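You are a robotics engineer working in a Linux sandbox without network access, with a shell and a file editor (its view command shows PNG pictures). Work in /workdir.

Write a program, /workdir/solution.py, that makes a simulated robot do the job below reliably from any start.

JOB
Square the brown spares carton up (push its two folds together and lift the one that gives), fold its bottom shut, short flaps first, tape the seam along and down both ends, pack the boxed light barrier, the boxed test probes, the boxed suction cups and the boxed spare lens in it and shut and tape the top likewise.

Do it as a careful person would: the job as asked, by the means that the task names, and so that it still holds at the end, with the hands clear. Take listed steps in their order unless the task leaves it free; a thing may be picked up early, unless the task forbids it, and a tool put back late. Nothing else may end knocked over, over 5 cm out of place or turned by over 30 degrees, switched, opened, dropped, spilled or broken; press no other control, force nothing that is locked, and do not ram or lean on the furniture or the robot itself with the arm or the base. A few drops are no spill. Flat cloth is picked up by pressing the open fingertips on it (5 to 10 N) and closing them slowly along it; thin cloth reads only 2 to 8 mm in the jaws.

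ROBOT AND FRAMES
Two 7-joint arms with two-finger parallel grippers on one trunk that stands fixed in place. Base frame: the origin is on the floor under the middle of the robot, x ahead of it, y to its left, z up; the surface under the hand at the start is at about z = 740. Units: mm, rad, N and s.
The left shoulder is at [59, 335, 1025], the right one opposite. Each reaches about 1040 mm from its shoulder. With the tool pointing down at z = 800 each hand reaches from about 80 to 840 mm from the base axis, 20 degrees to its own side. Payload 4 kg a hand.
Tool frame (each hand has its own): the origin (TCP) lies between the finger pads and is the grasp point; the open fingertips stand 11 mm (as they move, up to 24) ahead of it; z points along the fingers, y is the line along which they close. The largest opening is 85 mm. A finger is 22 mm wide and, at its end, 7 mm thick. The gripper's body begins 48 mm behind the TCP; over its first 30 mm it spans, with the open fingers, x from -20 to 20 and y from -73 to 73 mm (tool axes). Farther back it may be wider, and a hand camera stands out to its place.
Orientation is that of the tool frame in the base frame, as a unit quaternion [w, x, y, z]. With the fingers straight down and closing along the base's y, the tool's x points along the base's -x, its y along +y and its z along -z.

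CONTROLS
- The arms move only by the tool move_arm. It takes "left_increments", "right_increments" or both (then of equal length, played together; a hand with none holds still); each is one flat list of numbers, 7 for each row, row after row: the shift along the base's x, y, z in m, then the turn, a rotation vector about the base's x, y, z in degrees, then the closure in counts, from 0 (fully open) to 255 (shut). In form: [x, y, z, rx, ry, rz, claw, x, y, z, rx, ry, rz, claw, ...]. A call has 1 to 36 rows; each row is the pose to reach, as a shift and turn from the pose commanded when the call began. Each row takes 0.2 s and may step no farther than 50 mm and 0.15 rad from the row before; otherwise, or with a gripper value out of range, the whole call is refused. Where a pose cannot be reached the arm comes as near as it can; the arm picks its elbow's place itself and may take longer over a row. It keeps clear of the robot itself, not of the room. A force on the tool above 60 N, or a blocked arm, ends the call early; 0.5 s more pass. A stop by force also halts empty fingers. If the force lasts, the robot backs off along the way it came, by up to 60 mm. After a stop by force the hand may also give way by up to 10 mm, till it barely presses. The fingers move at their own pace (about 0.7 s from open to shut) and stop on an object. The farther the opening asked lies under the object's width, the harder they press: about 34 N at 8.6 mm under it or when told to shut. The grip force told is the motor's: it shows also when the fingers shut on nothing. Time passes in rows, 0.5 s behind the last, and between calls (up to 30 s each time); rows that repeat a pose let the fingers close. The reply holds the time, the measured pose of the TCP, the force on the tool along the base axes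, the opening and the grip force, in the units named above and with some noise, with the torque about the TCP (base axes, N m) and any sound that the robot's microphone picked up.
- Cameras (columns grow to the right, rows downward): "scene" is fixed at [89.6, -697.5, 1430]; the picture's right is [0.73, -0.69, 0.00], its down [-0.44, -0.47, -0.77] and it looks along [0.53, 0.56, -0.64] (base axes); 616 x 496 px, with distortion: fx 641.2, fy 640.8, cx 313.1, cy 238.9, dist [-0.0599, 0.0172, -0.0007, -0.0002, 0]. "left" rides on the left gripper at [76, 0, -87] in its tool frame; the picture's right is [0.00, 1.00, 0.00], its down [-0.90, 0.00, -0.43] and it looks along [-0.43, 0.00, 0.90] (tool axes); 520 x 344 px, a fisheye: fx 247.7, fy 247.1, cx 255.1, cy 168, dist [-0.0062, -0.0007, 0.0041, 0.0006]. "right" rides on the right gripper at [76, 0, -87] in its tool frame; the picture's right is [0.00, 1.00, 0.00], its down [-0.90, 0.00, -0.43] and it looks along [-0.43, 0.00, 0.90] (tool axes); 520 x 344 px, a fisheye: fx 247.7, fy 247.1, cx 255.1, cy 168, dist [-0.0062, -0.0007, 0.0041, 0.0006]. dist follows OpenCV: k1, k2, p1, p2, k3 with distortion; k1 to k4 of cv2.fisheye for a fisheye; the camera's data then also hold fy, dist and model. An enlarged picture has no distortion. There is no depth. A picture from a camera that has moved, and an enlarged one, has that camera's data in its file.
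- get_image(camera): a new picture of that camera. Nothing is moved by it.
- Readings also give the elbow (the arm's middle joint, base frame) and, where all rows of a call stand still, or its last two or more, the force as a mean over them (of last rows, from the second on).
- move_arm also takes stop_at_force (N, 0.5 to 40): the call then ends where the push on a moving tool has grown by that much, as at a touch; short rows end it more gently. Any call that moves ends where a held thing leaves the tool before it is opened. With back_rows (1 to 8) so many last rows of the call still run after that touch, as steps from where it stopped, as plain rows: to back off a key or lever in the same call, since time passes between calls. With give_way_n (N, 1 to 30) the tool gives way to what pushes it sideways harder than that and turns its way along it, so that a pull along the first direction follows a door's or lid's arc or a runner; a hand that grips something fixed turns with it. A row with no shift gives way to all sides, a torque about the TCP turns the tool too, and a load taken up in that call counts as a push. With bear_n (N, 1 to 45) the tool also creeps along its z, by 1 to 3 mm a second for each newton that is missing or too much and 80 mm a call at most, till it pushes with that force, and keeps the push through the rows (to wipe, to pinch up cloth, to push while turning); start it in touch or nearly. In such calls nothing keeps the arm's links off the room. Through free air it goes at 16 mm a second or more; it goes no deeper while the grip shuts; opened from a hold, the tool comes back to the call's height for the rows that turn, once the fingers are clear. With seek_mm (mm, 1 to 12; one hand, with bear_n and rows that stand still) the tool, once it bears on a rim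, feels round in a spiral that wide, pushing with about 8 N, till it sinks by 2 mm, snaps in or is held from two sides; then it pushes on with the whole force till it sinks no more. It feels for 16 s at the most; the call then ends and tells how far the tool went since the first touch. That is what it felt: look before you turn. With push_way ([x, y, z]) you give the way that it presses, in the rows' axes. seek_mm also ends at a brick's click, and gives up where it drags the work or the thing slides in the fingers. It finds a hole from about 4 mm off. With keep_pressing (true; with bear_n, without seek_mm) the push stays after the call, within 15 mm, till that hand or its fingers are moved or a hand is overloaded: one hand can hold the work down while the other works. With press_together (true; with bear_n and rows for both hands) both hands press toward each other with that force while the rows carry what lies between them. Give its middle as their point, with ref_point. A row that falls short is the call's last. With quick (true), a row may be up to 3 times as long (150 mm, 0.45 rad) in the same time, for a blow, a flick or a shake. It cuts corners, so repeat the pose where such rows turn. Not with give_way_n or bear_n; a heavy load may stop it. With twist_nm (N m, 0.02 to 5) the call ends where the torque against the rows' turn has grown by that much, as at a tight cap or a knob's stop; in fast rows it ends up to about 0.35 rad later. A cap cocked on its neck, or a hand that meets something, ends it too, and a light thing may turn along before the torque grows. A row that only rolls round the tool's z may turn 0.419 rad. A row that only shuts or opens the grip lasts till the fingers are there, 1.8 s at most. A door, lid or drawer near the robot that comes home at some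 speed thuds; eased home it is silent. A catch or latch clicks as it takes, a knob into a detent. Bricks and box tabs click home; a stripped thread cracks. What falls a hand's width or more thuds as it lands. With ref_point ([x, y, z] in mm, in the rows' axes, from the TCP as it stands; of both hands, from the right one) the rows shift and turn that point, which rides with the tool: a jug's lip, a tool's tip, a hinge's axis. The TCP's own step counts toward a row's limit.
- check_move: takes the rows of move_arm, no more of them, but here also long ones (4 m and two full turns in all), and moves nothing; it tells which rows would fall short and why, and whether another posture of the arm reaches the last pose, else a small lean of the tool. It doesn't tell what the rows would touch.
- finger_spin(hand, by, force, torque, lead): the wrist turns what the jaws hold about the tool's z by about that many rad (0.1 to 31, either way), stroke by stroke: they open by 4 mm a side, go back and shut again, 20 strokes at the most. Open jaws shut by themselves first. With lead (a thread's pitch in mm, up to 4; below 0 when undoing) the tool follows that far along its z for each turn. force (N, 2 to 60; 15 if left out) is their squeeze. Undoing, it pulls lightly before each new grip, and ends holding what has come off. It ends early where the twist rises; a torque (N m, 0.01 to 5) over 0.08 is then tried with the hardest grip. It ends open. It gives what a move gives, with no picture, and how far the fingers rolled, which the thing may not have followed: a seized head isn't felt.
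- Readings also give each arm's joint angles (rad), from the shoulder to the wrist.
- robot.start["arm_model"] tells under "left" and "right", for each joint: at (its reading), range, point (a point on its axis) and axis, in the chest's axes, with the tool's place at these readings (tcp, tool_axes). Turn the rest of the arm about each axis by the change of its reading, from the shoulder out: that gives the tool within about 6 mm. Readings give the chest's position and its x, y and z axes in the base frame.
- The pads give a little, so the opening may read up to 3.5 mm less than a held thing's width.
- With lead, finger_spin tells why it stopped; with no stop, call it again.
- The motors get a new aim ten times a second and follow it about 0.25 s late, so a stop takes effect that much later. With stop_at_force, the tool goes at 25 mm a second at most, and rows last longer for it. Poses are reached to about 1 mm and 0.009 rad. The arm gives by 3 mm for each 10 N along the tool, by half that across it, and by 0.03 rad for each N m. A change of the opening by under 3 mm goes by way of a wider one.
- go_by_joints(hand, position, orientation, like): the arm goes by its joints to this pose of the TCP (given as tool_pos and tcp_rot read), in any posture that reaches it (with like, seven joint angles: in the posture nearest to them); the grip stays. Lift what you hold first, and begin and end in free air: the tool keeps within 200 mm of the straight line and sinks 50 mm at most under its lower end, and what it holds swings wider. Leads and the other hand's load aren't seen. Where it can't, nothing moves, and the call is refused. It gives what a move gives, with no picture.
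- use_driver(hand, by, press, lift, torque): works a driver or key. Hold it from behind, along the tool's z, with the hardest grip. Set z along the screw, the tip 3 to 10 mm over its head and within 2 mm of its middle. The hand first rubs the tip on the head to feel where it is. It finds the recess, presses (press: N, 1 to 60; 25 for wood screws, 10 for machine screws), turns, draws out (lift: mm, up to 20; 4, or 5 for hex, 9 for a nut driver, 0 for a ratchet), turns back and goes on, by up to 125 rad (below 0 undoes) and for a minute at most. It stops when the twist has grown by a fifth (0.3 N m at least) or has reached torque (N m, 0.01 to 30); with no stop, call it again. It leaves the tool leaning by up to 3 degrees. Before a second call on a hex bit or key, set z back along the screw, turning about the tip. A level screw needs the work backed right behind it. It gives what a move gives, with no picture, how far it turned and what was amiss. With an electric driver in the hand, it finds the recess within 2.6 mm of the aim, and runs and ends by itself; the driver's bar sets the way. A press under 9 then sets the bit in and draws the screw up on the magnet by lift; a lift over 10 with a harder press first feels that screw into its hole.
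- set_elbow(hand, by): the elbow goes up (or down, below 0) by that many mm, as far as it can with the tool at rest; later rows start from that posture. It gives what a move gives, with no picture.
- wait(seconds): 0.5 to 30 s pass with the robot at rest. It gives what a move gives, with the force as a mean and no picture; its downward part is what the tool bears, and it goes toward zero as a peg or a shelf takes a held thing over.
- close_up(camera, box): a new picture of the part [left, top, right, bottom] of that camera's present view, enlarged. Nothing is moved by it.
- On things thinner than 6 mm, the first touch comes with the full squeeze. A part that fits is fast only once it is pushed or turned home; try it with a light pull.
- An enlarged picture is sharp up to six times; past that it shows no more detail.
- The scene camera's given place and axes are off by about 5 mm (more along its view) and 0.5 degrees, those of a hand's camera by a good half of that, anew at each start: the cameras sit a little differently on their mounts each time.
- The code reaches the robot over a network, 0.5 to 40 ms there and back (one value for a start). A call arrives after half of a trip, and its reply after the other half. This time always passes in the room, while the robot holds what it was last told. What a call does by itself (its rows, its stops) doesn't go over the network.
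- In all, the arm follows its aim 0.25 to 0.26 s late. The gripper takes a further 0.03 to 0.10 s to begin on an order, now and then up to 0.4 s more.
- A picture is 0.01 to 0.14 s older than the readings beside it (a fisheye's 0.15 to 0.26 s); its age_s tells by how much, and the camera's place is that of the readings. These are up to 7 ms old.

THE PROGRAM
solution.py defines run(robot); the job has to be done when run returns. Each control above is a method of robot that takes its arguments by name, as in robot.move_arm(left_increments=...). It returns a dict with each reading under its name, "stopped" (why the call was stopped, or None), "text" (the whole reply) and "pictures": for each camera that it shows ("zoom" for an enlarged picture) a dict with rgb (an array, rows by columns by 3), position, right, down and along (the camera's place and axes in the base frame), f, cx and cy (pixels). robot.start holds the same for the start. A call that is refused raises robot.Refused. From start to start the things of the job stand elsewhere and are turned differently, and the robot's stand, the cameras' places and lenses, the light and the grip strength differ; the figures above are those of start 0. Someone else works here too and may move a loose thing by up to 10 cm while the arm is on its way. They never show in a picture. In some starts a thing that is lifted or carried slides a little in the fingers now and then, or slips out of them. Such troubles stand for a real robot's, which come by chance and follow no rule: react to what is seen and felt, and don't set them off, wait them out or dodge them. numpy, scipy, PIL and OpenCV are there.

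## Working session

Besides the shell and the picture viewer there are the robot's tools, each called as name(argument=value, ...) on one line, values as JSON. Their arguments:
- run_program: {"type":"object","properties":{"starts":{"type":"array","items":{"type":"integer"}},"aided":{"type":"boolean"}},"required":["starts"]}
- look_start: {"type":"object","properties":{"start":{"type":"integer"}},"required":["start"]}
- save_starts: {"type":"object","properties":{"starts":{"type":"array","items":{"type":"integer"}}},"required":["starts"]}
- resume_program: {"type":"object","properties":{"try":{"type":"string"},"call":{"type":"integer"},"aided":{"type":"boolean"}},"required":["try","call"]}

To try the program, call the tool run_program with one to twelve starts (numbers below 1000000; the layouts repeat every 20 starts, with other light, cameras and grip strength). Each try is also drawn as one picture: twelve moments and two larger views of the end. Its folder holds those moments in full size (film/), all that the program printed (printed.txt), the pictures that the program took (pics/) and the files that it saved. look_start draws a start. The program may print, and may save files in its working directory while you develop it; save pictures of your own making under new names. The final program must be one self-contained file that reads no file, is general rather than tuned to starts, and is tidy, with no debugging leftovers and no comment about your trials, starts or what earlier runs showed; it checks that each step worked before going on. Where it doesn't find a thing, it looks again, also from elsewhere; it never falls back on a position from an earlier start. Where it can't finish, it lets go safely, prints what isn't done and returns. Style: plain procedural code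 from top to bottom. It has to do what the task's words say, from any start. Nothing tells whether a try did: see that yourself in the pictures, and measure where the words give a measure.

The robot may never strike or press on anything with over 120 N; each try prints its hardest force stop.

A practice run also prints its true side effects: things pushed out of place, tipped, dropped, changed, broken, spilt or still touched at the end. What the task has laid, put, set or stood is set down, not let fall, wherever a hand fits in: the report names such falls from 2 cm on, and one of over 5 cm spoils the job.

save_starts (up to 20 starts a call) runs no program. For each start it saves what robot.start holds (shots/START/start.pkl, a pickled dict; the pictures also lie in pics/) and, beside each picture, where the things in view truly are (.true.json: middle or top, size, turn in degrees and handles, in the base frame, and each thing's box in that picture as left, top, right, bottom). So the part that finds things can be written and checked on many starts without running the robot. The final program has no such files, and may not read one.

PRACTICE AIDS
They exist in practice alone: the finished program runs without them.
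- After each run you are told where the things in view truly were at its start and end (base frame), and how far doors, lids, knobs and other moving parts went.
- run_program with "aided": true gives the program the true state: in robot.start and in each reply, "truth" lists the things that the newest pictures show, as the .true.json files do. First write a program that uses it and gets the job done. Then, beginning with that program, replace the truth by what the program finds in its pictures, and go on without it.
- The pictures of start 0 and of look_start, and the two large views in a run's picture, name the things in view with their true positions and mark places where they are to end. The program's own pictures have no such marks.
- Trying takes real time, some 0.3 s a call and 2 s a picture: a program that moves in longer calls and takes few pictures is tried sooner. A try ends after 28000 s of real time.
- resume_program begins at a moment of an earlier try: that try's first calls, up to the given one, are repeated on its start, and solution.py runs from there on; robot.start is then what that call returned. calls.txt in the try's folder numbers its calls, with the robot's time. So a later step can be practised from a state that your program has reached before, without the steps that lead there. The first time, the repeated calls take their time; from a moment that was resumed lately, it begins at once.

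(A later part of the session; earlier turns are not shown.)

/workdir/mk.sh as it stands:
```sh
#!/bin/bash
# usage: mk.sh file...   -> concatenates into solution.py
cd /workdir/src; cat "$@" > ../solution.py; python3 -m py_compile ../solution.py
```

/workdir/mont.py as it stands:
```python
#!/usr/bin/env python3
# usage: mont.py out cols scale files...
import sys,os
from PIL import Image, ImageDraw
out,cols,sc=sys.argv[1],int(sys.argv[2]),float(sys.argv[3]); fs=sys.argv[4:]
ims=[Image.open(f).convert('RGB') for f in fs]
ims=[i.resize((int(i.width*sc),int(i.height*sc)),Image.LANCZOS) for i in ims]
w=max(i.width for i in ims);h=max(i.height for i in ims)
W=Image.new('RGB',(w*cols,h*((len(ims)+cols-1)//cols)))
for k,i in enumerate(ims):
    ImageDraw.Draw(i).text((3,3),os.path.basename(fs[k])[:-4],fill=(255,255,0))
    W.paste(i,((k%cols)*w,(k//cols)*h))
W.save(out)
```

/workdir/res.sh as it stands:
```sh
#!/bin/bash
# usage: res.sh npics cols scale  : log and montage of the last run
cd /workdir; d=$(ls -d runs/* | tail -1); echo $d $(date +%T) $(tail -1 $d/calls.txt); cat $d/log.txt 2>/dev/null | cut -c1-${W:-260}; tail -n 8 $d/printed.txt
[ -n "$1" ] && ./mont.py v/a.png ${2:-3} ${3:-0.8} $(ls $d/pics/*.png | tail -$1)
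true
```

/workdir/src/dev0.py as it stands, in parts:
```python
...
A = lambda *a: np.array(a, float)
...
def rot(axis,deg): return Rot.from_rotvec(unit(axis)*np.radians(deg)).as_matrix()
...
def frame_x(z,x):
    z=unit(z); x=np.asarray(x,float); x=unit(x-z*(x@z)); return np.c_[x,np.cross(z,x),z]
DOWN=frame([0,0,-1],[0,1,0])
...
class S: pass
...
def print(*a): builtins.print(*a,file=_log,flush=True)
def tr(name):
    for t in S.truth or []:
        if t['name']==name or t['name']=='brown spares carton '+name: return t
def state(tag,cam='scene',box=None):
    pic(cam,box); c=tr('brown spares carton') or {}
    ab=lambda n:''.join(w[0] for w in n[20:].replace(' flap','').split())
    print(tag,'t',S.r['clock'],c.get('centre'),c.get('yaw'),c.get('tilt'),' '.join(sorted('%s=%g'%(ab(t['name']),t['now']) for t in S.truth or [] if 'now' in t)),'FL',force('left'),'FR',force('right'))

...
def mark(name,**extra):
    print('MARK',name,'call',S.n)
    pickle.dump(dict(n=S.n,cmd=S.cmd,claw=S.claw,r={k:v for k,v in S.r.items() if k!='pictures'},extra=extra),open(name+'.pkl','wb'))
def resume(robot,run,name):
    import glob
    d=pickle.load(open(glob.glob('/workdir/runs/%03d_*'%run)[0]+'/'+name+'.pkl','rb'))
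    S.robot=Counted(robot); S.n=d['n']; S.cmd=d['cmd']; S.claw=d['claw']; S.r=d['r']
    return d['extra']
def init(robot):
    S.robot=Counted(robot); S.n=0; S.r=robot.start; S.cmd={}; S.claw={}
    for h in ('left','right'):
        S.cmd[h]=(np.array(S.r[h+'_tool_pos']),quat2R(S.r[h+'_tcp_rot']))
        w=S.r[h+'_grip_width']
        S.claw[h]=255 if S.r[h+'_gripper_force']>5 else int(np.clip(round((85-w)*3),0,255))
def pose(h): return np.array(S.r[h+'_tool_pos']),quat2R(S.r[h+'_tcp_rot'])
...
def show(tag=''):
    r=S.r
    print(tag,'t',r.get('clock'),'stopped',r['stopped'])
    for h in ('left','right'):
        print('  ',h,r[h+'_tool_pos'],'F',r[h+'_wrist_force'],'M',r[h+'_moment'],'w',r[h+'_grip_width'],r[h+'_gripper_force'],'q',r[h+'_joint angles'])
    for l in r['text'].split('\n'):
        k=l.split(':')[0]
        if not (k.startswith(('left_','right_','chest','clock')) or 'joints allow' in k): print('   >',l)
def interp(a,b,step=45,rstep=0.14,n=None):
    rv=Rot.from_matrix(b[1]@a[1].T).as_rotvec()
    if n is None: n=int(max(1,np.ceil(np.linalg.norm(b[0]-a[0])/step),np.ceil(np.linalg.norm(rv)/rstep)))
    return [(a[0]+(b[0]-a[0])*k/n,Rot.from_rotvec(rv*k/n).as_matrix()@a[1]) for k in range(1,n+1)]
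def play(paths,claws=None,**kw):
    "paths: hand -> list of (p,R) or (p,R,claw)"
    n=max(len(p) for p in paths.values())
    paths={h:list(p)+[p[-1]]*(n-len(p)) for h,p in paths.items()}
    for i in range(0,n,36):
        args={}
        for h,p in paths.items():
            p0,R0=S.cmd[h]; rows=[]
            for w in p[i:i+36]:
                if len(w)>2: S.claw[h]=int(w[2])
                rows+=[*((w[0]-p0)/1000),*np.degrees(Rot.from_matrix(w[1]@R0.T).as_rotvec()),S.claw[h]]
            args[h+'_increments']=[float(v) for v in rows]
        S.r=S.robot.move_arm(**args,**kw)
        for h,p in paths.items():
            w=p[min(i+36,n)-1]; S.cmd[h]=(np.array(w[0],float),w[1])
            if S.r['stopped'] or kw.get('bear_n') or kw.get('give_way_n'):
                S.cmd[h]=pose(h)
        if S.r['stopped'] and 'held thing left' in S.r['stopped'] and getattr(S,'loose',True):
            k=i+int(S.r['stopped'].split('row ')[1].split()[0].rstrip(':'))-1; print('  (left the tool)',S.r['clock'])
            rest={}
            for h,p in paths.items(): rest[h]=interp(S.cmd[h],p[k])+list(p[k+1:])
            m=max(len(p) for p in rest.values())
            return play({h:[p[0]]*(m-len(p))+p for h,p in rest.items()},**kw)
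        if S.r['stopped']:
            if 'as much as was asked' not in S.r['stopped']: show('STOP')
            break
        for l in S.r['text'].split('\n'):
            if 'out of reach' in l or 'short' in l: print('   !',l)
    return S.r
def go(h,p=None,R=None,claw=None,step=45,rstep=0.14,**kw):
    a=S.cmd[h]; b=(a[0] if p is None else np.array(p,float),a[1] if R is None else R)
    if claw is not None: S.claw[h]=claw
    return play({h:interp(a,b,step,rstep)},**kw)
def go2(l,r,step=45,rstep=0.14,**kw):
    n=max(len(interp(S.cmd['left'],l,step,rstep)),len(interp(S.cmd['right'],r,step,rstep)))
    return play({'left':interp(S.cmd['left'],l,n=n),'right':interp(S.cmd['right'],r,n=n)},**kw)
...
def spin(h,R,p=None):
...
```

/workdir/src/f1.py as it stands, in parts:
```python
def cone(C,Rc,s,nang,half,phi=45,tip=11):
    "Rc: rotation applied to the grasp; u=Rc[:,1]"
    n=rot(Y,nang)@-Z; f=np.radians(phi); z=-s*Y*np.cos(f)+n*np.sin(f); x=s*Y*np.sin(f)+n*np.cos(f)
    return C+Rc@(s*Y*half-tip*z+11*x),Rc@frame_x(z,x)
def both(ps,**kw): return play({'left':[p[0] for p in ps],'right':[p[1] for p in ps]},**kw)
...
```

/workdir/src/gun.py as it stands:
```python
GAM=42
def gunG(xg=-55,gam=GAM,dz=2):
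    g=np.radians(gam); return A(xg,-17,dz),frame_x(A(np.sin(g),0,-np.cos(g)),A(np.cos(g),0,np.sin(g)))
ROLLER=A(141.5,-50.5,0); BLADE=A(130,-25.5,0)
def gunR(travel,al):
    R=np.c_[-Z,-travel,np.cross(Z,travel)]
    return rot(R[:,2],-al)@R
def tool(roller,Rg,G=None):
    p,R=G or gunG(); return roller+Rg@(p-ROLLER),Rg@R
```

```bash
cd /workdir; ./res.sh 12 4 0.8
```

```text
runs/019_start4 03:53:39 42 118.0 s get_image
132 t 29.2 [465.0, -222.0, 824.0] -79.0 57 bb=0 bt=0 bw=46.4 fb=0.1 ft=0 lb=0 lt=0 lw=133.6 rb=-0 rw=133.6 FL [-0.5  0.6 -0.6] FR [-0.2 -2.4  3. ]
MARK 132 call 18
held t 59.8 [465.0, -221.0, 825.0] -79.0 57 bb=0 bt=0 bw=46.7 fb=0.1 ft=0 lb=0 lt=0 lw=133.3 rb=-0 rw=133.3 FL [0.  1.  0.1] FR [-0.6 -1.5  1.5]
held t 90.3 [465.0, -221.0, 825.0] -79.0 57 bb=0 bt=0 bw=46.9 fb=0.1 ft=0 lb=0 lt=0 lw=133.1 rb=-0 rw=133.1 FL [-0.9  1.2  0.3] FR [-0.8 -2.1  0.5]
95 t 93.7 [460.0, -197.0, 816.0] -79.0 49 bb=0 bt=0 bw=88.8 fb=0.1 ft=0 lb=0 lt=0 lw=91.2 rb=-0 rw=91.2 FL [-0.1  1.3  1. ] FR [ 0.2 -0.8  0.5]
low t 97.9 [463.0, -208.0, 827.0] -79.0 57 bb=0 bt=0 bw=116.4 fb=0.1 ft=0 lb=0 lt=0 lw=63.6 rb=-0 rw=63.6 FL [-0.2 -0.6  0.6] FR [-0.9 -0.1 -0.4]
free t 99.8 [464.0, -218.0, 832.0] -79.0 64 bb=0 bt=0 bw=116.2 fb=0.1 ft=0 lb=0 lt=0 lw=63.8 rb=-0 rw=63.8 FL [0.  0.8 0.1] FR [ 0.7  1.1 -0.3]
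[ 469.7 -247.5  803. ]
 t 104.1 stopped None
   left [439.1, -78.3, 893.9] F [0.1, 0.4, 0.0] M [0.02, -0.02, -0.01] w 85.3 0.1 q [1.487, 0.796, 0.857, 2.395, -2.848, 0.948, 0.26]
   right [505.7, -422.0, 882.3] F [-0.5, 0.2, -1.2] M [0.04, -0.05, -0.02] w 85.3 0.2 q [-0.368, 0.918, 0.665, 1.794, -1.265, 1.691, 0.621]
 t 105.2 stopped None
   left [443.3, -101.8, 802.7] F [0.3, 0.1, 0.4] M [-0.01, 0.03, -0.02] w 85.3 0.1 q [1.461, 1.105, 0.74, 2.307, -3.044, 1.11, 0.208]
   right [501.7, -397.0, 797.5] F [1.0, 1.2, 12.2] M [-1.43, -0.18, 0.14] w 85.3 0.1 q [-0.349, 1.07, 0.607, 1.862, -1.377, 1.585, 0.81]
pre t 105.2 [467.0, -207.0, 832.0] -82.0 64 bb=0 bt=0 bw=116.3 fb=0.1 ft=0 lb=0 lw=63.7 rb=0.1 rt=0 FL [0.3 0.1 0.4] FR [ 1.   1.2 12.2]
MARK pre call 32
 t 108.0 stopped None
   left [451.0, -143.2, 804.5] F [-1.5, -0.2, -0.4] M [0.0, -0.01, -0.03] w 85.3 0.0 q [1.499, 1.087, 0.737, 2.189, -3.063, 0.955, 0.201]
   right [492.1, -356.9, 794.1] F [0.5, 0.1, 0.4] M [-0.06, 0.0, -0.02] w 85.3 0.1 q [-0.309, 1.061, 0.572, 1.962, -1.414, 1.55, 0.848]
squeezed t 108.0 [476.0, -168.0, 834.0] -89.0 66 bb=0 bt=0 bw=114.4 fb=0.1 ft=0 lb=0 lt=0 lw=65.6 rb=0.1 rt=0 FL [-1.5 -0.2 -0.4] FR [0.5 0.1 0.4]
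MARK sq call 34
lifted t 109.8 [476.0, -181.0, 839.0] -88.0 73 bb=0 bt=0 bw=106.6 fb=0.1 ft=0 lb=0 lt=0 lw=73.4 rb=0.1 FL [-0.7  0.6  0.7] FR [0.9 0.  1.1]
 t 113.7 stopped None
   left [451.4, -143.6, 896.0] F [0.0, -1.1, 0.3] M [0.07, -0.06, 0.01] w 85.3 0.1 q [0.461, 0.922, 0.058, 1.456, -1.218, 1.229, -1.787]
   right [492.4, -357.5, 884.4] F [-0.7, -0.6, 1.2] M [0.0, -0.01, -0.02] w 85.3 0.0 q [-0.283, 1.161, 0.101, 0.911, -0.464, 2.054, -1.337]
turned t 113.7 [475.0, -187.0, 840.0] -88.0 76 bb=0 bt=0 bw=103.5 fb=0.1 ft=0 lb=0 lt=0 lw=76.5 rb=0.1 rw=76.5 FL [ 0.  -1.1  0.3] FR [-0.7 -0.6  1.2]
down t 115.2 [475.0, -186.0, 840.0] -88.0 76 bb=0 bt=0 bw=103.7 fb=0.1 ft=0 lb=0 lt=0 lw=76.3 rb=0.1 rw=76.3 FL [-1.   0.6  0.5] FR [ 0.8 -0.1 -0.4]
MARK down call 40
 t 118.0 stopped None
   left [443.6, -102.7, 862.0] F [-0.3, -0.4, 0.2] M [0.02, 0.02, 0.0] w 85.3 0.0 q [0.394, 0.949, 0.051, 1.553, -1.218, 1.223, -1.648]
   right [499.7, -397.0, 850.6] F [-0.3, -1.2, -0.1] M [0.0, 0.04, 0.01] w 85.3 0.1 q [-0.447, 1.285, -0.232, 0.764, -0.213, 2.051, -1.452]
standing t 118.0 [475.0, -186.0, 840.0] -88.0 76 bb=0 bt=0 bw=103.7 fb=0.1 ft=0 lb=0 lw=76.3 rb=0.1 rw=76.3 FL [-0.3 -0.4  0.2] FR [-0.3 -1.2 -0.1]
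MARK standing call 42
```

View /workdir/v/a.png

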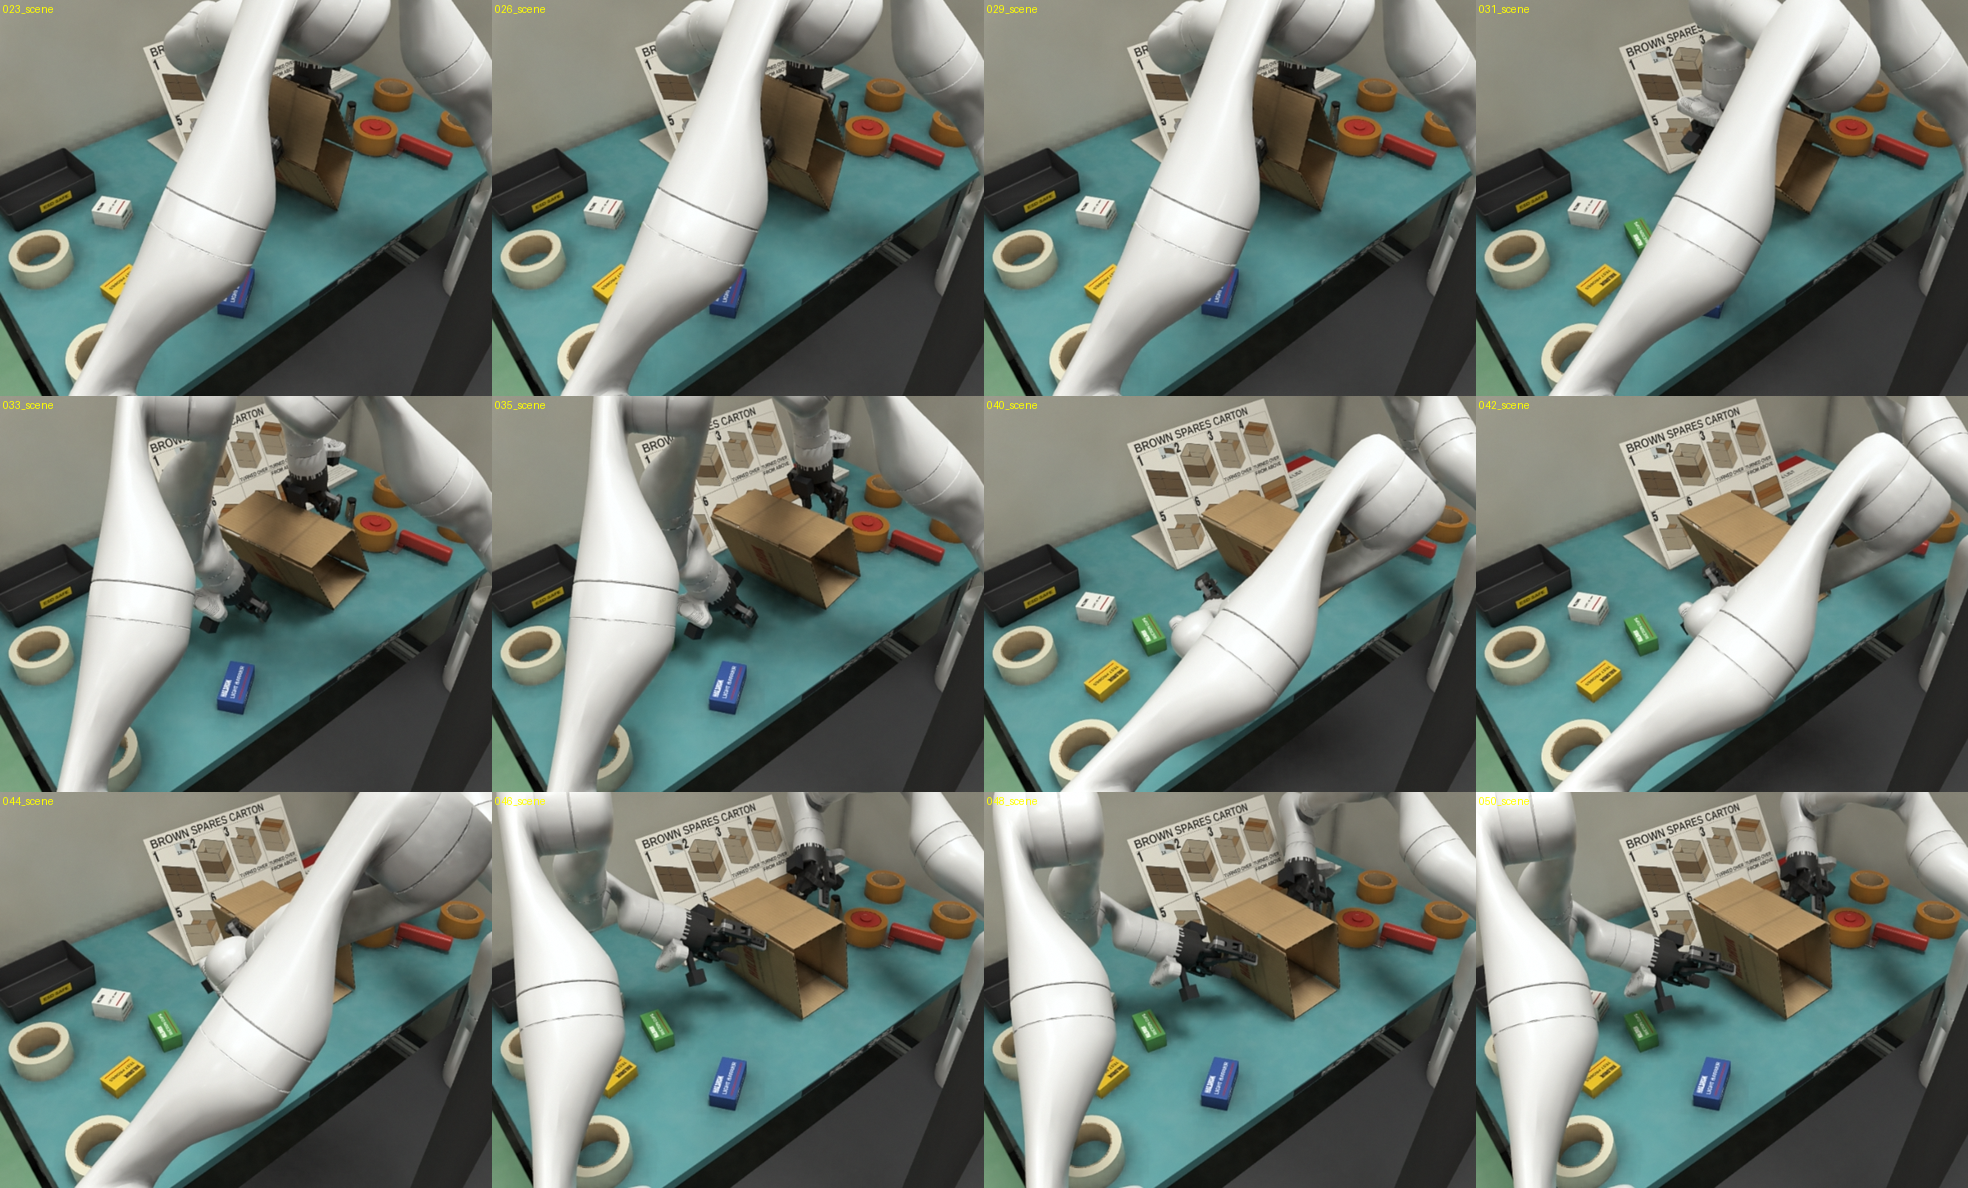

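```bash
cd /workdir; cat src/e5.py; cat runs/009_start4/log.txt | cut -c1-220
```

```text
def run(robot):
    init(robot)
    c=A(453,-171,740); a=np.radians(11); w=A(np.cos(a),np.sin(a),0); u=A(-np.sin(a),np.cos(a),0)
    RL=frame_x(-Z,u); RR=frame_x(-Z,-u)
    pl=c+u*120+Z*22; pr=c-u*260+Z*22
    jgo('left',pl+Z*120,RL); jgo('right',pr+Z*120,RR)
    S.claw['left']=S.claw['right']=90
    go2((pl+Z*10,RL),(pr+Z*10,RR)); go2((pl,RL),(pr,RR))
    l0=c+u*111+Z*22; r0=c-u*251+Z*22
    go2((l0-u*23,RL),(r0+u*23,RR),step=6); state('push'); show()
    def at(th,pre):
        t=np.radians(th); lean=np.clip((th-45)*0.6,0,28)
        Rl=rot(w,-lean)@RL; piv=c+u*100+Z*4
        return (piv+rot(w,-lean)@(l0-piv)-u*pre+Z*11*np.sin(np.radians(lean)),Rl),(r0+u*(140*(1-np.cos(t))+pre)+Z*140*(np.sin(t)-0.045),RR)
    last=(2.6,23)
    for th,rel in ((6,23),(12,12),(25,5),(45,4),(70,3),(90,3)):
        ps=[at(t,r) for t,r in zip(np.linspace(last[0],th,5)[1:],np.linspace(last[1],rel,5)[1:])]
        play({'left':[p[0] for p in ps],'right':[p[1] for p in ps]}); last=(th,rel)
        if th>40: state('th %d'%th)
    mark('th90')
    go('right',S.cmd['right'][0]-u*120,step=15)
    state('rel'); 
    mark('rel')
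jgo left [1.21, 0.76, 0.73, 1.45, -0.53, 1.13, -2.15] [1.204, 0.756, 0.723, 1.454, -0.525, 1.134, -2.149] 14.1
jgo right [-0.64, 0.62, -0.65, 1.72, 0.44, 0.96, -1.56] [-0.6, 0.602, -0.585, 1.716, 0.394, 0.948, -1.518] 26.8
push t 30.9 [453.0, -172.0, 742.0] -79.0 0 bb=0 bt=0 bw=177.1 fb=0.1 ft=0 lb=0 lt=0 lw=2.9 FL [-10.5  34.   13.5] FR [  6.6 -31.8   0.5]
 t 30.9 stopped None
   left [433.8, -63.8, 762.0] F [-10.5, 34.0, 13.5] M [0.48, 0.15, -0.55] w 56.2 4.1 q [1.162, 0.97, 0.639, 1.449, -0.613, 0.977, -2.124]
   right [499.9, -417.5, 764.5] F [6.6, -31.8, 0.5] M [-0.55, 0.21, 0.34] w 55.0 0.2 q [-0.447, 0.773, -0.407, 1.848, 0.553, 0.625, -1.7]
STOP t 35.1 stopped stopped in row 4 (left hand): the held thing left the tool; the commanded pose is now the measured one
   left [433.1, -59.4, 760.7] F [-0.3, 3.1, 0.4] M [0.04, 0.0, -0.02] w 54.6 0.0 q [1.155, 0.944, 0.623, 1.51, -0.635, 0.908, -2.084]
   right [499.4, -407.1, 815.3] F [0.5, -4.0, 1.0] M [-0.06, -0.01, 0.07] w 55.0 0.3 q [-0.499, 0.688, -0.501, 1.819, 0.483, 0.754, -1.649]
   > stopped in row 4 (left hand): the held thing left the tool; the commanded pose is now the measured one
th 45 t 36.5 [453.0, -171.0, 742.0] -79.0 0 bb=0 bt=0 bw=134.2 fb=0.1 ft=0 lb=0 lt=0 lw=45.8 rb=-0 rw=45.8 FL [-2.7 10.   0.6] FR [  1.2 -10.6   6.4]
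th 70 t 38.0 [453.0, -177.0, 745.0] -79.0 2 bb=0 bt=0 bw=102.5 fb=0.1 ft=0 lb=0 lt=0 lw=77.5 rb=-0 rw=77.5 FL [-0.5  1.5 -0.4] FR [ 0.7 -1.6  1. ]
th 90 t 39.5 [454.0, -177.0, 749.0] -79.0 2 bb=0 bt=0 bw=83.3 fb=0.1 ft=0 lb=0 lt=0 lw=96.7 rb=-0 rw=96.7 FL [-1.9  4.5  0.5] FR [ 1.5 -5.9  0.1]
MARK th90 call 15
rel t 41.8 [455.0, -178.0, 742.0] -79.0 0 bb=0 bt=0 bw=140.2 fb=0.4 ft=0.9 lb=0 lt=0 lw=39.8 rb=-0 rw=39.8 FL [0.7 1.4 4.1] FR [ 0.4  0.8 -0.3]
MARK rel call 17
```

```bash
cd /workdir; sed -n 1,5p src/f1.py > src/lib1.py; cat > src/f2.py <<'E'
def run(robot):
    init(robot); S.loose=True
    c=A(453,-171,740); a=np.radians(11); w=A(np.cos(a),np.sin(a),0); u=A(-np.sin(a),np.cos(a),0)
    RL=frame_x(-Z,u); RR=frame_x(-Z,-u)
    pl=c+u*120+Z*22; pr=c-u*260+Z*22
    S.claw['left']=S.claw['right']=90
    spin('left',RL,pl+Z*120); spin('right',RR,pr+Z*120)
    go2((pl+Z*10,RL),(pr+Z*10,RR)); go2((pl,RL),(pr,RR))
    def L(th,pre):
        lean=np.clip((th-45)*0.65,0,32); R=rot(w,-lean)
        return c+u*(100-pre+np.clip(th/30,0,3))+Z*(2+11*np.sin(np.radians(lean)))+R@(u*11+Z*20),R@RL
    def Rt(th,pre,rad=0):
        t=np.radians(th); lam=np.interp(th,[25,85],[0,50]); R=rot(w,-lam)
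        K=c-u*100+Z*3+(140-rad)*(Z*np.sin(t)-u*np.cos(t))
        return K+u*pre+R@(-u*(11+np.clip(th/20,0,2.5))+Z*np.interp(th,[0,60],[13,9])),R@RR
    go2(L(2.4,23),Rt(2.4,23),step=6); show()
    TH=[2.4,6,12,25,45,92]; PRE=[23,23,12,4,1.5,0]
    ths=np.r_[np.linspace(2.4,6,5)[1:],np.linspace(6,12,5)[1:],np.linspace(12,25,5)[1:],np.linspace(25,92,19)[1:]]
    both([(L(t,np.interp(t,TH,PRE)),Rt(t,np.interp(t,TH,PRE),np.interp(t,[25,60],[0,4]))) for t in ths]); show(); state('92'); mark('92')
    p,R=S.cmd['left']; go('left',p+u*25+Z*10,step=10); go('left',p+u*190+Z*180); state('alone')
    play({'right':[Rt(t,0,4) for t in np.linspace(92,134,12)[1:]]}); show(); state('134')
    play({'right':[Rt(t,0,3) for t in np.linspace(134,76,16)[1:]]}); state('76')
    p,R=S.cmd['right']; go('right',p-u*35+Z*25,step=8); state('free'); mark('free')
    t=tr('brown spares carton'); th=np.radians(tr('left wall')['now'])
    Rc=rot(Z,t['yaw']+90); C=A(*t['centre'][:2],743)+Rc@A(0,-70*np.cos(th),70*np.sin(th)); print(C)
    S.claw['left']=S.claw['right']=0
    go('right',p-u*80+Z*60)
    G=lambda C,na,half:(cone(C,Rc,1,na,half),cone(C,Rc,-1,na,half))
    go2(*G(C+Z*110,-50,160)); show(); go2(*G(C+Z*10,-50,135)); show(); state('pre'); mark('pre',C=C,Rc=Rc)
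    go2(*G(C+Z*12,-50,97),step=4); show(); state('squeezed'); mark('sq',C=C,Rc=Rc)
    C2=A(C[0],C[1],905)
    go2(*G(C2,-50,97),step=15); state('lifted')
    both([G(C2-X*30*(na+50)/90,na,97) for na in np.linspace(-50,40,16)[1:]]); show(); state('turned')
    C3=A(C[0]-30,C[1],862)
    go2(*G(C3,40,97),step=8); state('down'); mark('down',C=C3,Rc=Rc)
    go2(*G(C3,40,135),step=4); show(); state('standing'); mark('standing',C=C3,Rc=Rc)
E
./mk.sh dev0.py kin.py cam.py gun.py lib1.py f2.py
```

```text
(no output)
```

run_program(starts=[4], aided=true)

```text
start 4: the program ran to its end; ended at 55 s after 32 calls; force stops 0; side effects: none; picture: runs/020_start4/film.png
truly, at the start (base frame, mm): brown spares carton middle [453.0, -171.0, 742.0], turned -79.0 degrees; boxed light barrier middle [315.0, 10.0, 756.0], turned -53.0 degrees; brown spares carton inside top [409.0, -180.0, 813.0], turned -79.0 degrees; boxed test probes middle [457.0, 158.0, 753.0], turned 103.0 degrees; boxed suction cups middle [507.0, 37.0, 757.0], turned -11.0 degrees; boxed spare lens middle [637.0, 83.0, 760.0], turned -53.0 degrees; brown spares carton back wall middle [479.0, -309.0, 751.0], turned to 178.0 degrees (shut 90.0, open 0.0); brown spares carton back top flap middle [564.0, -292.0, 751.0], turned to 0.0 degrees (shut 90.0, open 0.0); brown spares carton back bottom flap middle [394.0, -325.0, 751.0], turned to 0.0 degrees (shut 90.0, open 0.0); brown spares carton left wall middle [447.0, -142.0, 748.0], turned to 2.0 degrees (shut 90.0, open 0.0); brown spares carton front top flap middle [537.0, -155.0, 742.0], turned to 0.0 degrees (shut 90.0, open 0.0); brown spares carton left top flap middle [528.0, -126.0, 748.0], turned to 0.0 degrees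 (shut 90.0, open 0.0); brown spares carton front bottom flap middle [368.0, -188.0, 742.0], turned to 0.0 degrees (shut 90.0, open 0.0); brown spares carton left bottom flap middle [366.0, -157.0, 748.0], turned to 0.0 degrees (shut 90.0, open 0.0); leaflet middle [764.0, -337.0, 873.0], turned -87.0 degrees; cream tape roll middle [330.0, 260.0, 764.0], turned -90.0 degrees
truly, at the end (base frame, mm): brown spares carton middle [436.0, -68.0, 742.0], turned -83.0 degrees; boxed light barrier middle [305.0, 68.0, 756.0], turned -51.0 degrees; brown spares carton inside top [391.0, -73.0, 813.0], turned -83.0 degrees; boxed test probes middle [457.0, 158.0, 753.0], turned 103.0 degrees; boxed suction cups middle [502.0, 63.0, 757.0], turned 6.0 degrees; boxed spare lens middle [637.0, 83.0, 760.0], turned -53.0 degrees; brown spares carton left wall middle [429.0, -14.0, 797.0], turned to 47.8 degrees (shut 90.0, open 0.0); brown spares carton left bottom flap middle [347.0, -24.0, 797.0], turned to 0.3 degrees (shut 90.0, open 0.0); brown spares carton right wall middle [454.0, -215.0, 794.0], turned to 47.8 degrees (shut 90.0, open 0.0); brown spares carton left top flap middle [511.0, -3.0, 797.0], turned to 0.1 degrees (shut 90.0, open 0.0); brown spares carton right bottom flap middle [372.0, -225.0, 794.0], turned to 0.0 degrees (shut 90.0, open 0.0); brown spares carton front bottom flap middle [350.0, -79.0, 742.0], turned to 0.3 degrees (shut 90.0, open 0.0); brown spares carton right top flap middle [536.0, -205.0, 794.0], turned to -0.0 degrees (shut 90.0, open 0.0); brown spares carton back wall middle [447.0, -161.0, 849.0], turned to 132.2 degrees (shut 90.0, open 0.0); brown spares carton back bottom flap middle [362.0, -172.0, 849.0], turned to 0.0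 degrees (shut 90.0, open 0.0); brown spares carton front top flap middle [521.0, -57.0, 742.0], turned to 0.0 degrees (shut 90.0, open 0.0)
truly, parts that move: brown spares carton back wall turns from 90 (shut) to 0 (open) degrees: 178 at the start, 46.7 to 178 on the way, 132.2 at the end; brown spares carton back top flap turns from 90 (shut) to 0 (open) degrees: 0 at the start, 0 to 0 on the way, 0 at the end; brown spares carton back bottom flap turns from 90 (shut) to 0 (open) degrees: 0 at the start, 0 to 0 on the way, 0 at the end; brown spares carton left wall turns from 90 (shut) to 0 (open) degrees: 2 at the start, 2 to 133.3 on the way, 47.8 at the end; brown spares carton front top flap turns from 90 (shut) to 0 (open) degrees: 0 at the start, 0 to 0 on the way, 0 at the end; brown spares carton left top flap turns from 90 (shut) to 0 (open) degrees: 0 at the start, 0 to 0.1 on the way, 0.1 at the end; brown spares carton front bottom flap turns from 90 (shut) to 0 (open) degrees: 0 at the start, 0 to 0.3 on the way, 0.3 at the end; brown spares carton left bottom flap turns from 90 (shut) to 0 (open) degrees: 0 at the start, 0 to 0.3 on the way, 0.3 at the end
```

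```bash
cd /workdir; ./res.sh 11 4 0.8
```

```text
runs/020_start4 03:58:43 32 54.8 s get_image
 t 16.9 stopped None
   left [435.7, -65.5, 761.5] F [-7.0, 30.6, 7.0] M [0.32, 0.45, -0.33] w 52.4 0.0 q [1.306, 1.094, 0.979, 1.45, -0.929, 1.148, -1.92]
   right [502.2, -419.1, 765.1] F [7.1, -30.5, 0.8] M [-0.41, 0.02, 0.11] w 55.3 0.0 q [0.478, 0.979, 1.059, 1.89, -1.049, 0.92, -0.305]
 t 25.7 stopped None
   left [430.2, -48.9, 762.5] F [0.0, 3.3, 5.9] M [0.07, 0.07, -0.11] w 56.0 2.0 q [0.216, 0.874, -0.536, 1.988, -0.094, -0.01, -2.173]
   right [472.1, -266.8, 900.8] F [1.3, -1.6, 14.4] M [-0.04, 0.06, 0.01] w 55.5 0.8 q [1.426, 1.358, 1.609, 1.785, -0.557, 1.145, -1.203]
92 t 25.7 [453.0, -167.0, 747.0] -79.0 3 bb=0 bt=0 bw=87.5 fb=0.3 ft=0 lb=0 lt=0 lw=92.5 FL [0.  3.3 5.9] FR [ 1.3 -1.6 14.4]
MARK 92 call 9
alone t 28.7 [453.0, -167.0, 742.0] -79.0 0 bb=0 bt=0 bw=89.6 fb=0.3 ft=0 lb=0 lt=0 lw=90.4 FL [-0.8 -0.8 -0.2] FR [ 0.7 -2.  10.2]
 t 31.5 stopped None
   left [393.3, 136.4, 938.6] F [0.7, 0.3, 0.5] M [-0.02, 0.06, 0.0] w 55.2 0.1 q [-0.716, 0.436, -1.098, 2.147, -0.161, 0.531, -1.923]
   right [454.2, -177.7, 856.8] F [-0.9, -0.5, 1.0] M [-0.02, -0.02, 0.04] w 55.5 0.0 q [1.511, 1.452, 1.557, 1.621, -0.599, 1.33, -1.393]
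134 t 31.5 [452.0, -165.0, 742.0] -79.0 0 bb=0 bt=0 bw=46.7 fb=0.3 ft=0 lb=0 lt=0 lw=133.3 rb=0 FL [0.7 0.3 0.5] FR [-0.9 -0.5  1. ]
76 t 35.0 [451.0, -158.0, 742.0] -79.0 0 bb=0 bt=0 bw=106.2 fb=0.3 ft=0 lb=0 lt=0 lw=73.8 rb=0 FL [0.1 0.6 0. ] FR [-0.4 -0.2  0.4]
free t 36.8 [451.0, -158.0, 742.0] -79.0 0 bb=0 bt=0 bw=106.3 lb=0 lt=0 lw=73.7 rb=0 rw=73.7 FL [-0.3  1.  -0.1] FR [ 0.5  0.8 -0.3]
MARK free call 18
[ 454.7 -177.3  810.2]
   ! left hand out of reach, approached as far as the arm can: row 11 (row 11: joint 4 at its end (1 is at the shoulder); short by 6.0 mm and 0.052 rad)
 t 41.4 stopped None
   left [418.3, 22.2, 925.1] F [-0.5, -0.5, 0.8] M [0.0, 0.0, 0.04] w 85.3 0.1 q [-0.236, 1.044, -1.489, 2.527, -0.791, -1.197, -0.991]
   right [489.0, -354.7, 924.8] F [-0.7, 0.0, -0.1] M [-0.02, -0.02, 0.05] w 85.0 0.0 q [-0.051, 0.613, 0.831, 2.117, -1.309, 1.414, 0.604]
   > left hand out of reach, approached as far as the arm can: row 11 (row 11: joint 4 at its end (1 is at the shoulder); short by 6.0 mm and 0.052 rad)
 t 42.5 stopped None
   left [422.7, -2.1, 824.0] F [-0.5, 0.7, -0.2] M [-0.06, 0.01, 0.01] w 85.3 0.0 q [-0.093, 1.531, -1.353, 2.512, -0.473, -1.543, -0.846]
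   right [483.1, -330.9, 823.6] F [0.6, -0.2, -0.6] M [-0.01, -0.01, -0.02] w 85.0 0.0 q [-0.086, 0.869, 0.724, 2.215, -1.538, 1.4, 0.906]
pre t 42.5 [451.0, -158.0, 742.0] -79.0 0 bb=0 bt=0 bw=106.3 fb=0.3 ft=0 lb=0 lt=0 lw=73.7 rb=0 rw=73.7 FL [-0.5  0.7 -0.2] FR [ 0.6 -0.2 -0.6]
MARK pre call 22
 t 45.1 stopped None
   left [429.3, -39.3, 826.3] F [0.5, 0.5, -0.1] M [0.01, 0.02, 0.01] w 85.3 0.0 q [-0.014, 1.522, -1.379, 2.414, -0.511, -1.522, -0.838]
   right [477.4, -292.3, 826.7] F [-0.2, 0.9, 0.3] M [-0.02, 0.0, 0.02] w 85.0 0.1 q [-0.005, 0.834, 0.7, 2.297, -1.607, 1.353, 0.923]
squeezed t 45.1 [445.0, -142.0, 742.0] -77.0 0 bb=0 bt=0 bw=105.8 fb=0.3 ft=0 lb=0 lt=0 lw=74.2 rb=0 FL [ 0.5  0.5 -0.1] FR [-0.2  0.9  0.3]
MARK sq call 24
lifted t 46.9 [444.0, -137.0, 742.0] -77.0 0 bb=0 bt=0 bw=106.3 fb=0.3 ft=0 lb=0 lt=0 lw=73.7 rb=0 FL [ 0.3 -0.2 -0.6] FR [ 0.  -0.4 -1.2]
 t 50.5 stopped None
   left [399.8, -39.3, 910.2] F [0.2, -0.1, -0.6] M [0.01, 0.0, 0.02] w 85.3 0.1 q [-0.318, 1.826, -1.96, 1.665, -2.128, -1.196, -0.216]
   right [447.2, -293.0, 910.9] F [1.5, -0.2, 2.1] M [0.01, -0.05, -0.01] w 85.9 0.4 q [0.073, 1.038, 0.473, 1.141, -0.534, 2.053, -1.119]
turned t 50.5 [443.0, -125.0, 742.0] -83.0 0 bb=0 bt=0 bw=111.4 fb=0.3 ft=0 lb=0.2 lt=0 lw=68.6 rb=0 rw=68.6 FL [ 0.2 -0.1 -0.6] FR [ 1.5 -0.2  2.1]
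down t 52.2 [436.0, -67.0, 744.0] -83.0 1 bb=0 bt=0 bw=140.6 fb=0.3 ft=0 lb=0.3 lt=0.1 lw=39.4 rb=0 FL [ 0.1 -0.3  0.5] FR [ 0.2 -1.   1.5]
MARK down call 30
 t 54.8 stopped None
   left [392.0, -2.4, 866.8] F [-0.1, 0.1, 0.1] M [-0.01, 0.03, -0.01] w 85.3 0.0 q [-0.421, 1.909, -1.908, 1.726, -2.103, -1.215, -0.152]
   right [454.2, -330.0, 866.7] F [0.2, 0.4, -0.1] M [-0.02, -0.02, 0.01] w 85.3 0.1 q [-0.024, 1.122, 0.4, 1.084, -0.475, 2.004, -1.096]
standing t 54.8 [436.0, -68.0, 742.0] -83.0 0 bb=0 bt=0 bw=132.2 fb=0.3 ft=0 lb=0.3 lt=0.1 lw=47.8 rb=0 FL [-0.1  0.1  0.1] FR [ 0.2  0.4 -0.1]
MARK standing call 32
```

View /workdir/v/a.png

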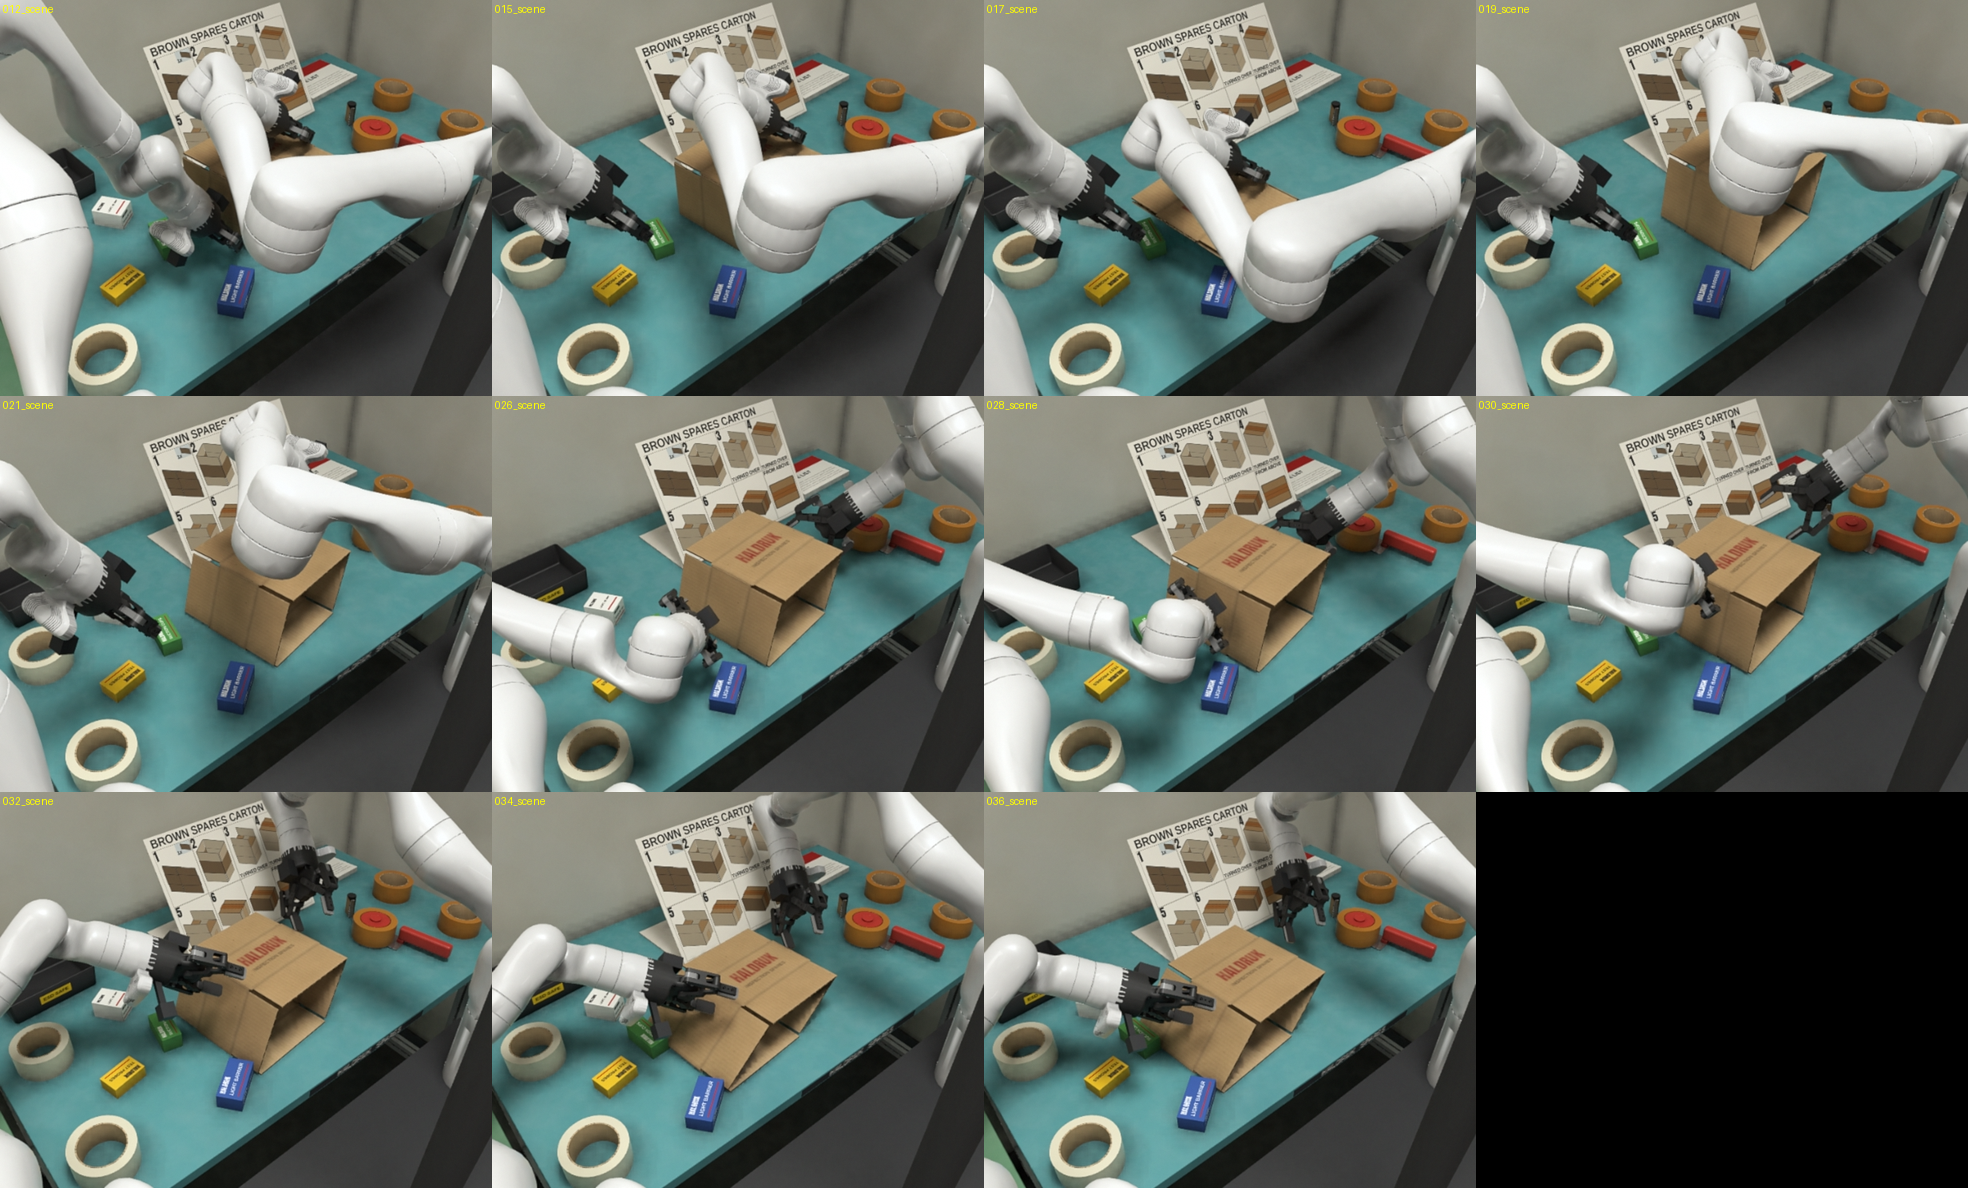

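```bash
cd /workdir; python3 - <<'E'
s=open('src/dev0.py').read()
s=s.replace("""            if 'out of reach' in l or 'short' in l: print('   !',l)
""","""            if 'out of reach' in l or 'short' in l:
                print('   !',l)
                for h in paths: S.cmd[h]=pose(h)
""")
s+='''
def elbow(h,by=400):
    t=S.r['clock']; S.r=S.robot.set_elbow(hand=h,by=by); print('elbow',h,S.r[h+'_joint angles'],S.r[h+'_elbow'],'dt %.1f'%(S.r['clock']-t),[l for l in S.r['text'].split('\\n') if 'elbow ' in l and '_elbow' not in l])
'''
open('src/dev0.py','w').write(s)
E
cat > src/f3.py <<'E'
def run(robot):
    resume(robot,20,'free'); S.loose=True
    state('free'); u=rot(Z,11)@Y
    t=tr('brown spares carton'); th=np.radians(tr('left wall')['now'])
    Rc=rot(Z,t['yaw']+90); C=A(*t['centre'][:2],743)+Rc@A(0,-70*np.cos(th),70*np.sin(th)); print(C)
    S.claw['left']=S.claw['right']=0
    go('right',S.cmd['right'][0]-u*50+Z*50)
    elbow('right'); elbow('left')
    G=lambda C,na,half:(cone(C,Rc,1,na,half),cone(C,Rc,-1,na,half))
    go2(*G(C+Z*110,-45,160)); show(); elbow('right'); elbow('left'); go2(*G(C+Z*10,-45,135)); show(); state('pre'); mark('pre',C=C,Rc=Rc)
    go2(*G(C+Z*12,-45,97),step=4); show(); state('squeezed'); mark('sq',C=C,Rc=Rc)
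    C2=A(C[0],C[1],905)
    go2(*G(C2,-45,97),step=15); state('lifted')
    both([G(C2-X*40*(na+45)/90,na,97) for na in np.linspace(-45,45,16)[1:]]); show(); state('turned')
    C3=A(C[0]-40,C[1],871)
    go2(*G(C3,45,97),step=8); state('down'); mark('down',C=C3,Rc=Rc)
    go2(*G(C3,45,135),step=4); show(); state('standing'); mark('standing',C=C3,Rc=Rc)
E
./mk.sh dev0.py kin.py cam.py gun.py lib1.py f3.py
```

```text
(no output)
```

resume_program(try="runs/020_start4", call=18, aided=true)

```text
start 4: the program ran to its end; ended at 67 s after 19 calls; force stops 0; side effects: none; picture: runs/021_start4/film.png
truly, at the start (base frame, mm): brown spares carton middle [453.0, -171.0, 742.0], turned -79.0 degrees; boxed light barrier middle [315.0, 10.0, 756.0], turned -53.0 degrees; brown spares carton inside top [409.0, -180.0, 813.0], turned -79.0 degrees; boxed test probes middle [457.0, 158.0, 753.0], turned 103.0 degrees; boxed suction cups middle [507.0, 37.0, 757.0], turned -11.0 degrees; boxed spare lens middle [637.0, 83.0, 760.0], turned -53.0 degrees; brown spares carton back wall middle [479.0, -309.0, 751.0], turned to 178.0 degrees (shut 90.0, open 0.0); brown spares carton back top flap middle [564.0, -292.0, 751.0], turned to 0.0 degrees (shut 90.0, open 0.0); brown spares carton back bottom flap middle [394.0, -325.0, 751.0], turned to 0.0 degrees (shut 90.0, open 0.0); brown spares carton left wall middle [447.0, -142.0, 748.0], turned to 2.0 degrees (shut 90.0, open 0.0); brown spares carton front top flap middle [537.0, -155.0, 742.0], turned to 0.0 degrees (shut 90.0, open 0.0); brown spares carton left top flap middle [528.0, -126.0, 748.0], turned to 0.0 degrees (shut 90.0, open 0.0); brown spares carton front bottom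 flap middle [368.0, -188.0, 742.0], turned to 0.0 degrees (shut 90.0, open 0.0); brown spares carton left bottom flap middle [366.0, -157.0, 748.0], turned to 0.0 degrees (shut 90.0, open 0.0); leaflet middle [764.0, -337.0, 873.0], turned -87.0 degrees; cream tape roll middle [330.0, 260.0, 764.0], turned -90.0 degrees
truly, at the end (base frame, mm): brown spares carton middle [446.0, -110.0, 742.0], turned -79.0 degrees; boxed light barrier middle [309.0, 45.0, 756.0], turned -55.0 degrees; brown spares carton inside top [403.0, -119.0, 813.0], turned -79.0 degrees; boxed test probes middle [457.0, 158.0, 753.0], turned 103.0 degrees; boxed suction cups middle [504.0, 53.0, 757.0], turned 5.0 degrees; boxed spare lens middle [637.0, 83.0, 760.0], turned -53.0 degrees; brown spares carton left bottom flap middle [360.0, -96.0, 756.0], turned to 0.2 degrees (shut 90.0, open 0.0); brown spares carton left wall middle [440.0, -79.0, 757.0], turned to 9.0 degrees (shut 90.0, open 0.0); brown spares carton right bottom flap middle [399.0, -292.0, 753.0], turned to -0.0 degrees (shut 90.0, open 0.0); brown spares carton back bottom flap middle [389.0, -262.0, 767.0], turned to 0.0 degrees (shut 90.0, open 0.0); brown spares carton back wall middle [473.0, -246.0, 767.0], turned to 171.0 degrees (shut 90.0, open 0.0); brown spares carton right wall middle [480.0, -276.0, 753.0], turned to 9.0 degrees (shut 90.0, open 0.0); brown spares carton front bottom flap middle [362.0, -127.0, 742.0], turned to 0.2 degrees (shut 90.0, open 0.0); brown spares carton left top flap middle [521.0, -63.0, 756.0], turned to 0.1 degrees (shut 90.0, open 0.0); brown spares carton right top flap middle [560.0, -260.0, 753.0], turned to -0.0 degrees (shut 90.0, open 0.0); brown spares carton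 back top flap middle [558.0, -229.0, 767.0], turned to 0.0 degrees (shut 90.0, open 0.0)
truly, parts that move: brown spares carton back wall turns from 90 (shut) to 0 (open) degrees: 178 at the start, 87 to 178 on the way, 171 at the end; brown spares carton back top flap turns from 90 (shut) to 0 (open) degrees: 0 at the start, 0 to 0 on the way, 0 at the end; brown spares carton back bottom flap turns from 90 (shut) to 0 (open) degrees: 0 at the start, 0 to 0 on the way, 0 at the end; brown spares carton left wall turns from 90 (shut) to 0 (open) degrees: 2 at the start, 2 to 93 on the way, 9 at the end; brown spares carton front top flap turns from 90 (shut) to 0 (open) degrees: 0 at the start, 0 to 0.1 on the way, 0.1 at the end; brown spares carton left top flap turns from 90 (shut) to 0 (open) degrees: 0 at the start, 0 to 0.1 on the way, 0.1 at the end; brown spares carton front bottom flap turns from 90 (shut) to 0 (open) degrees: 0 at the start, 0 to 0.2 on the way, 0.2 at the end; brown spares carton left bottom flap turns from 90 (shut) to 0 (open) degrees: 0 at the start, 0 to 0.2 on the way, 0.2 at the end
```

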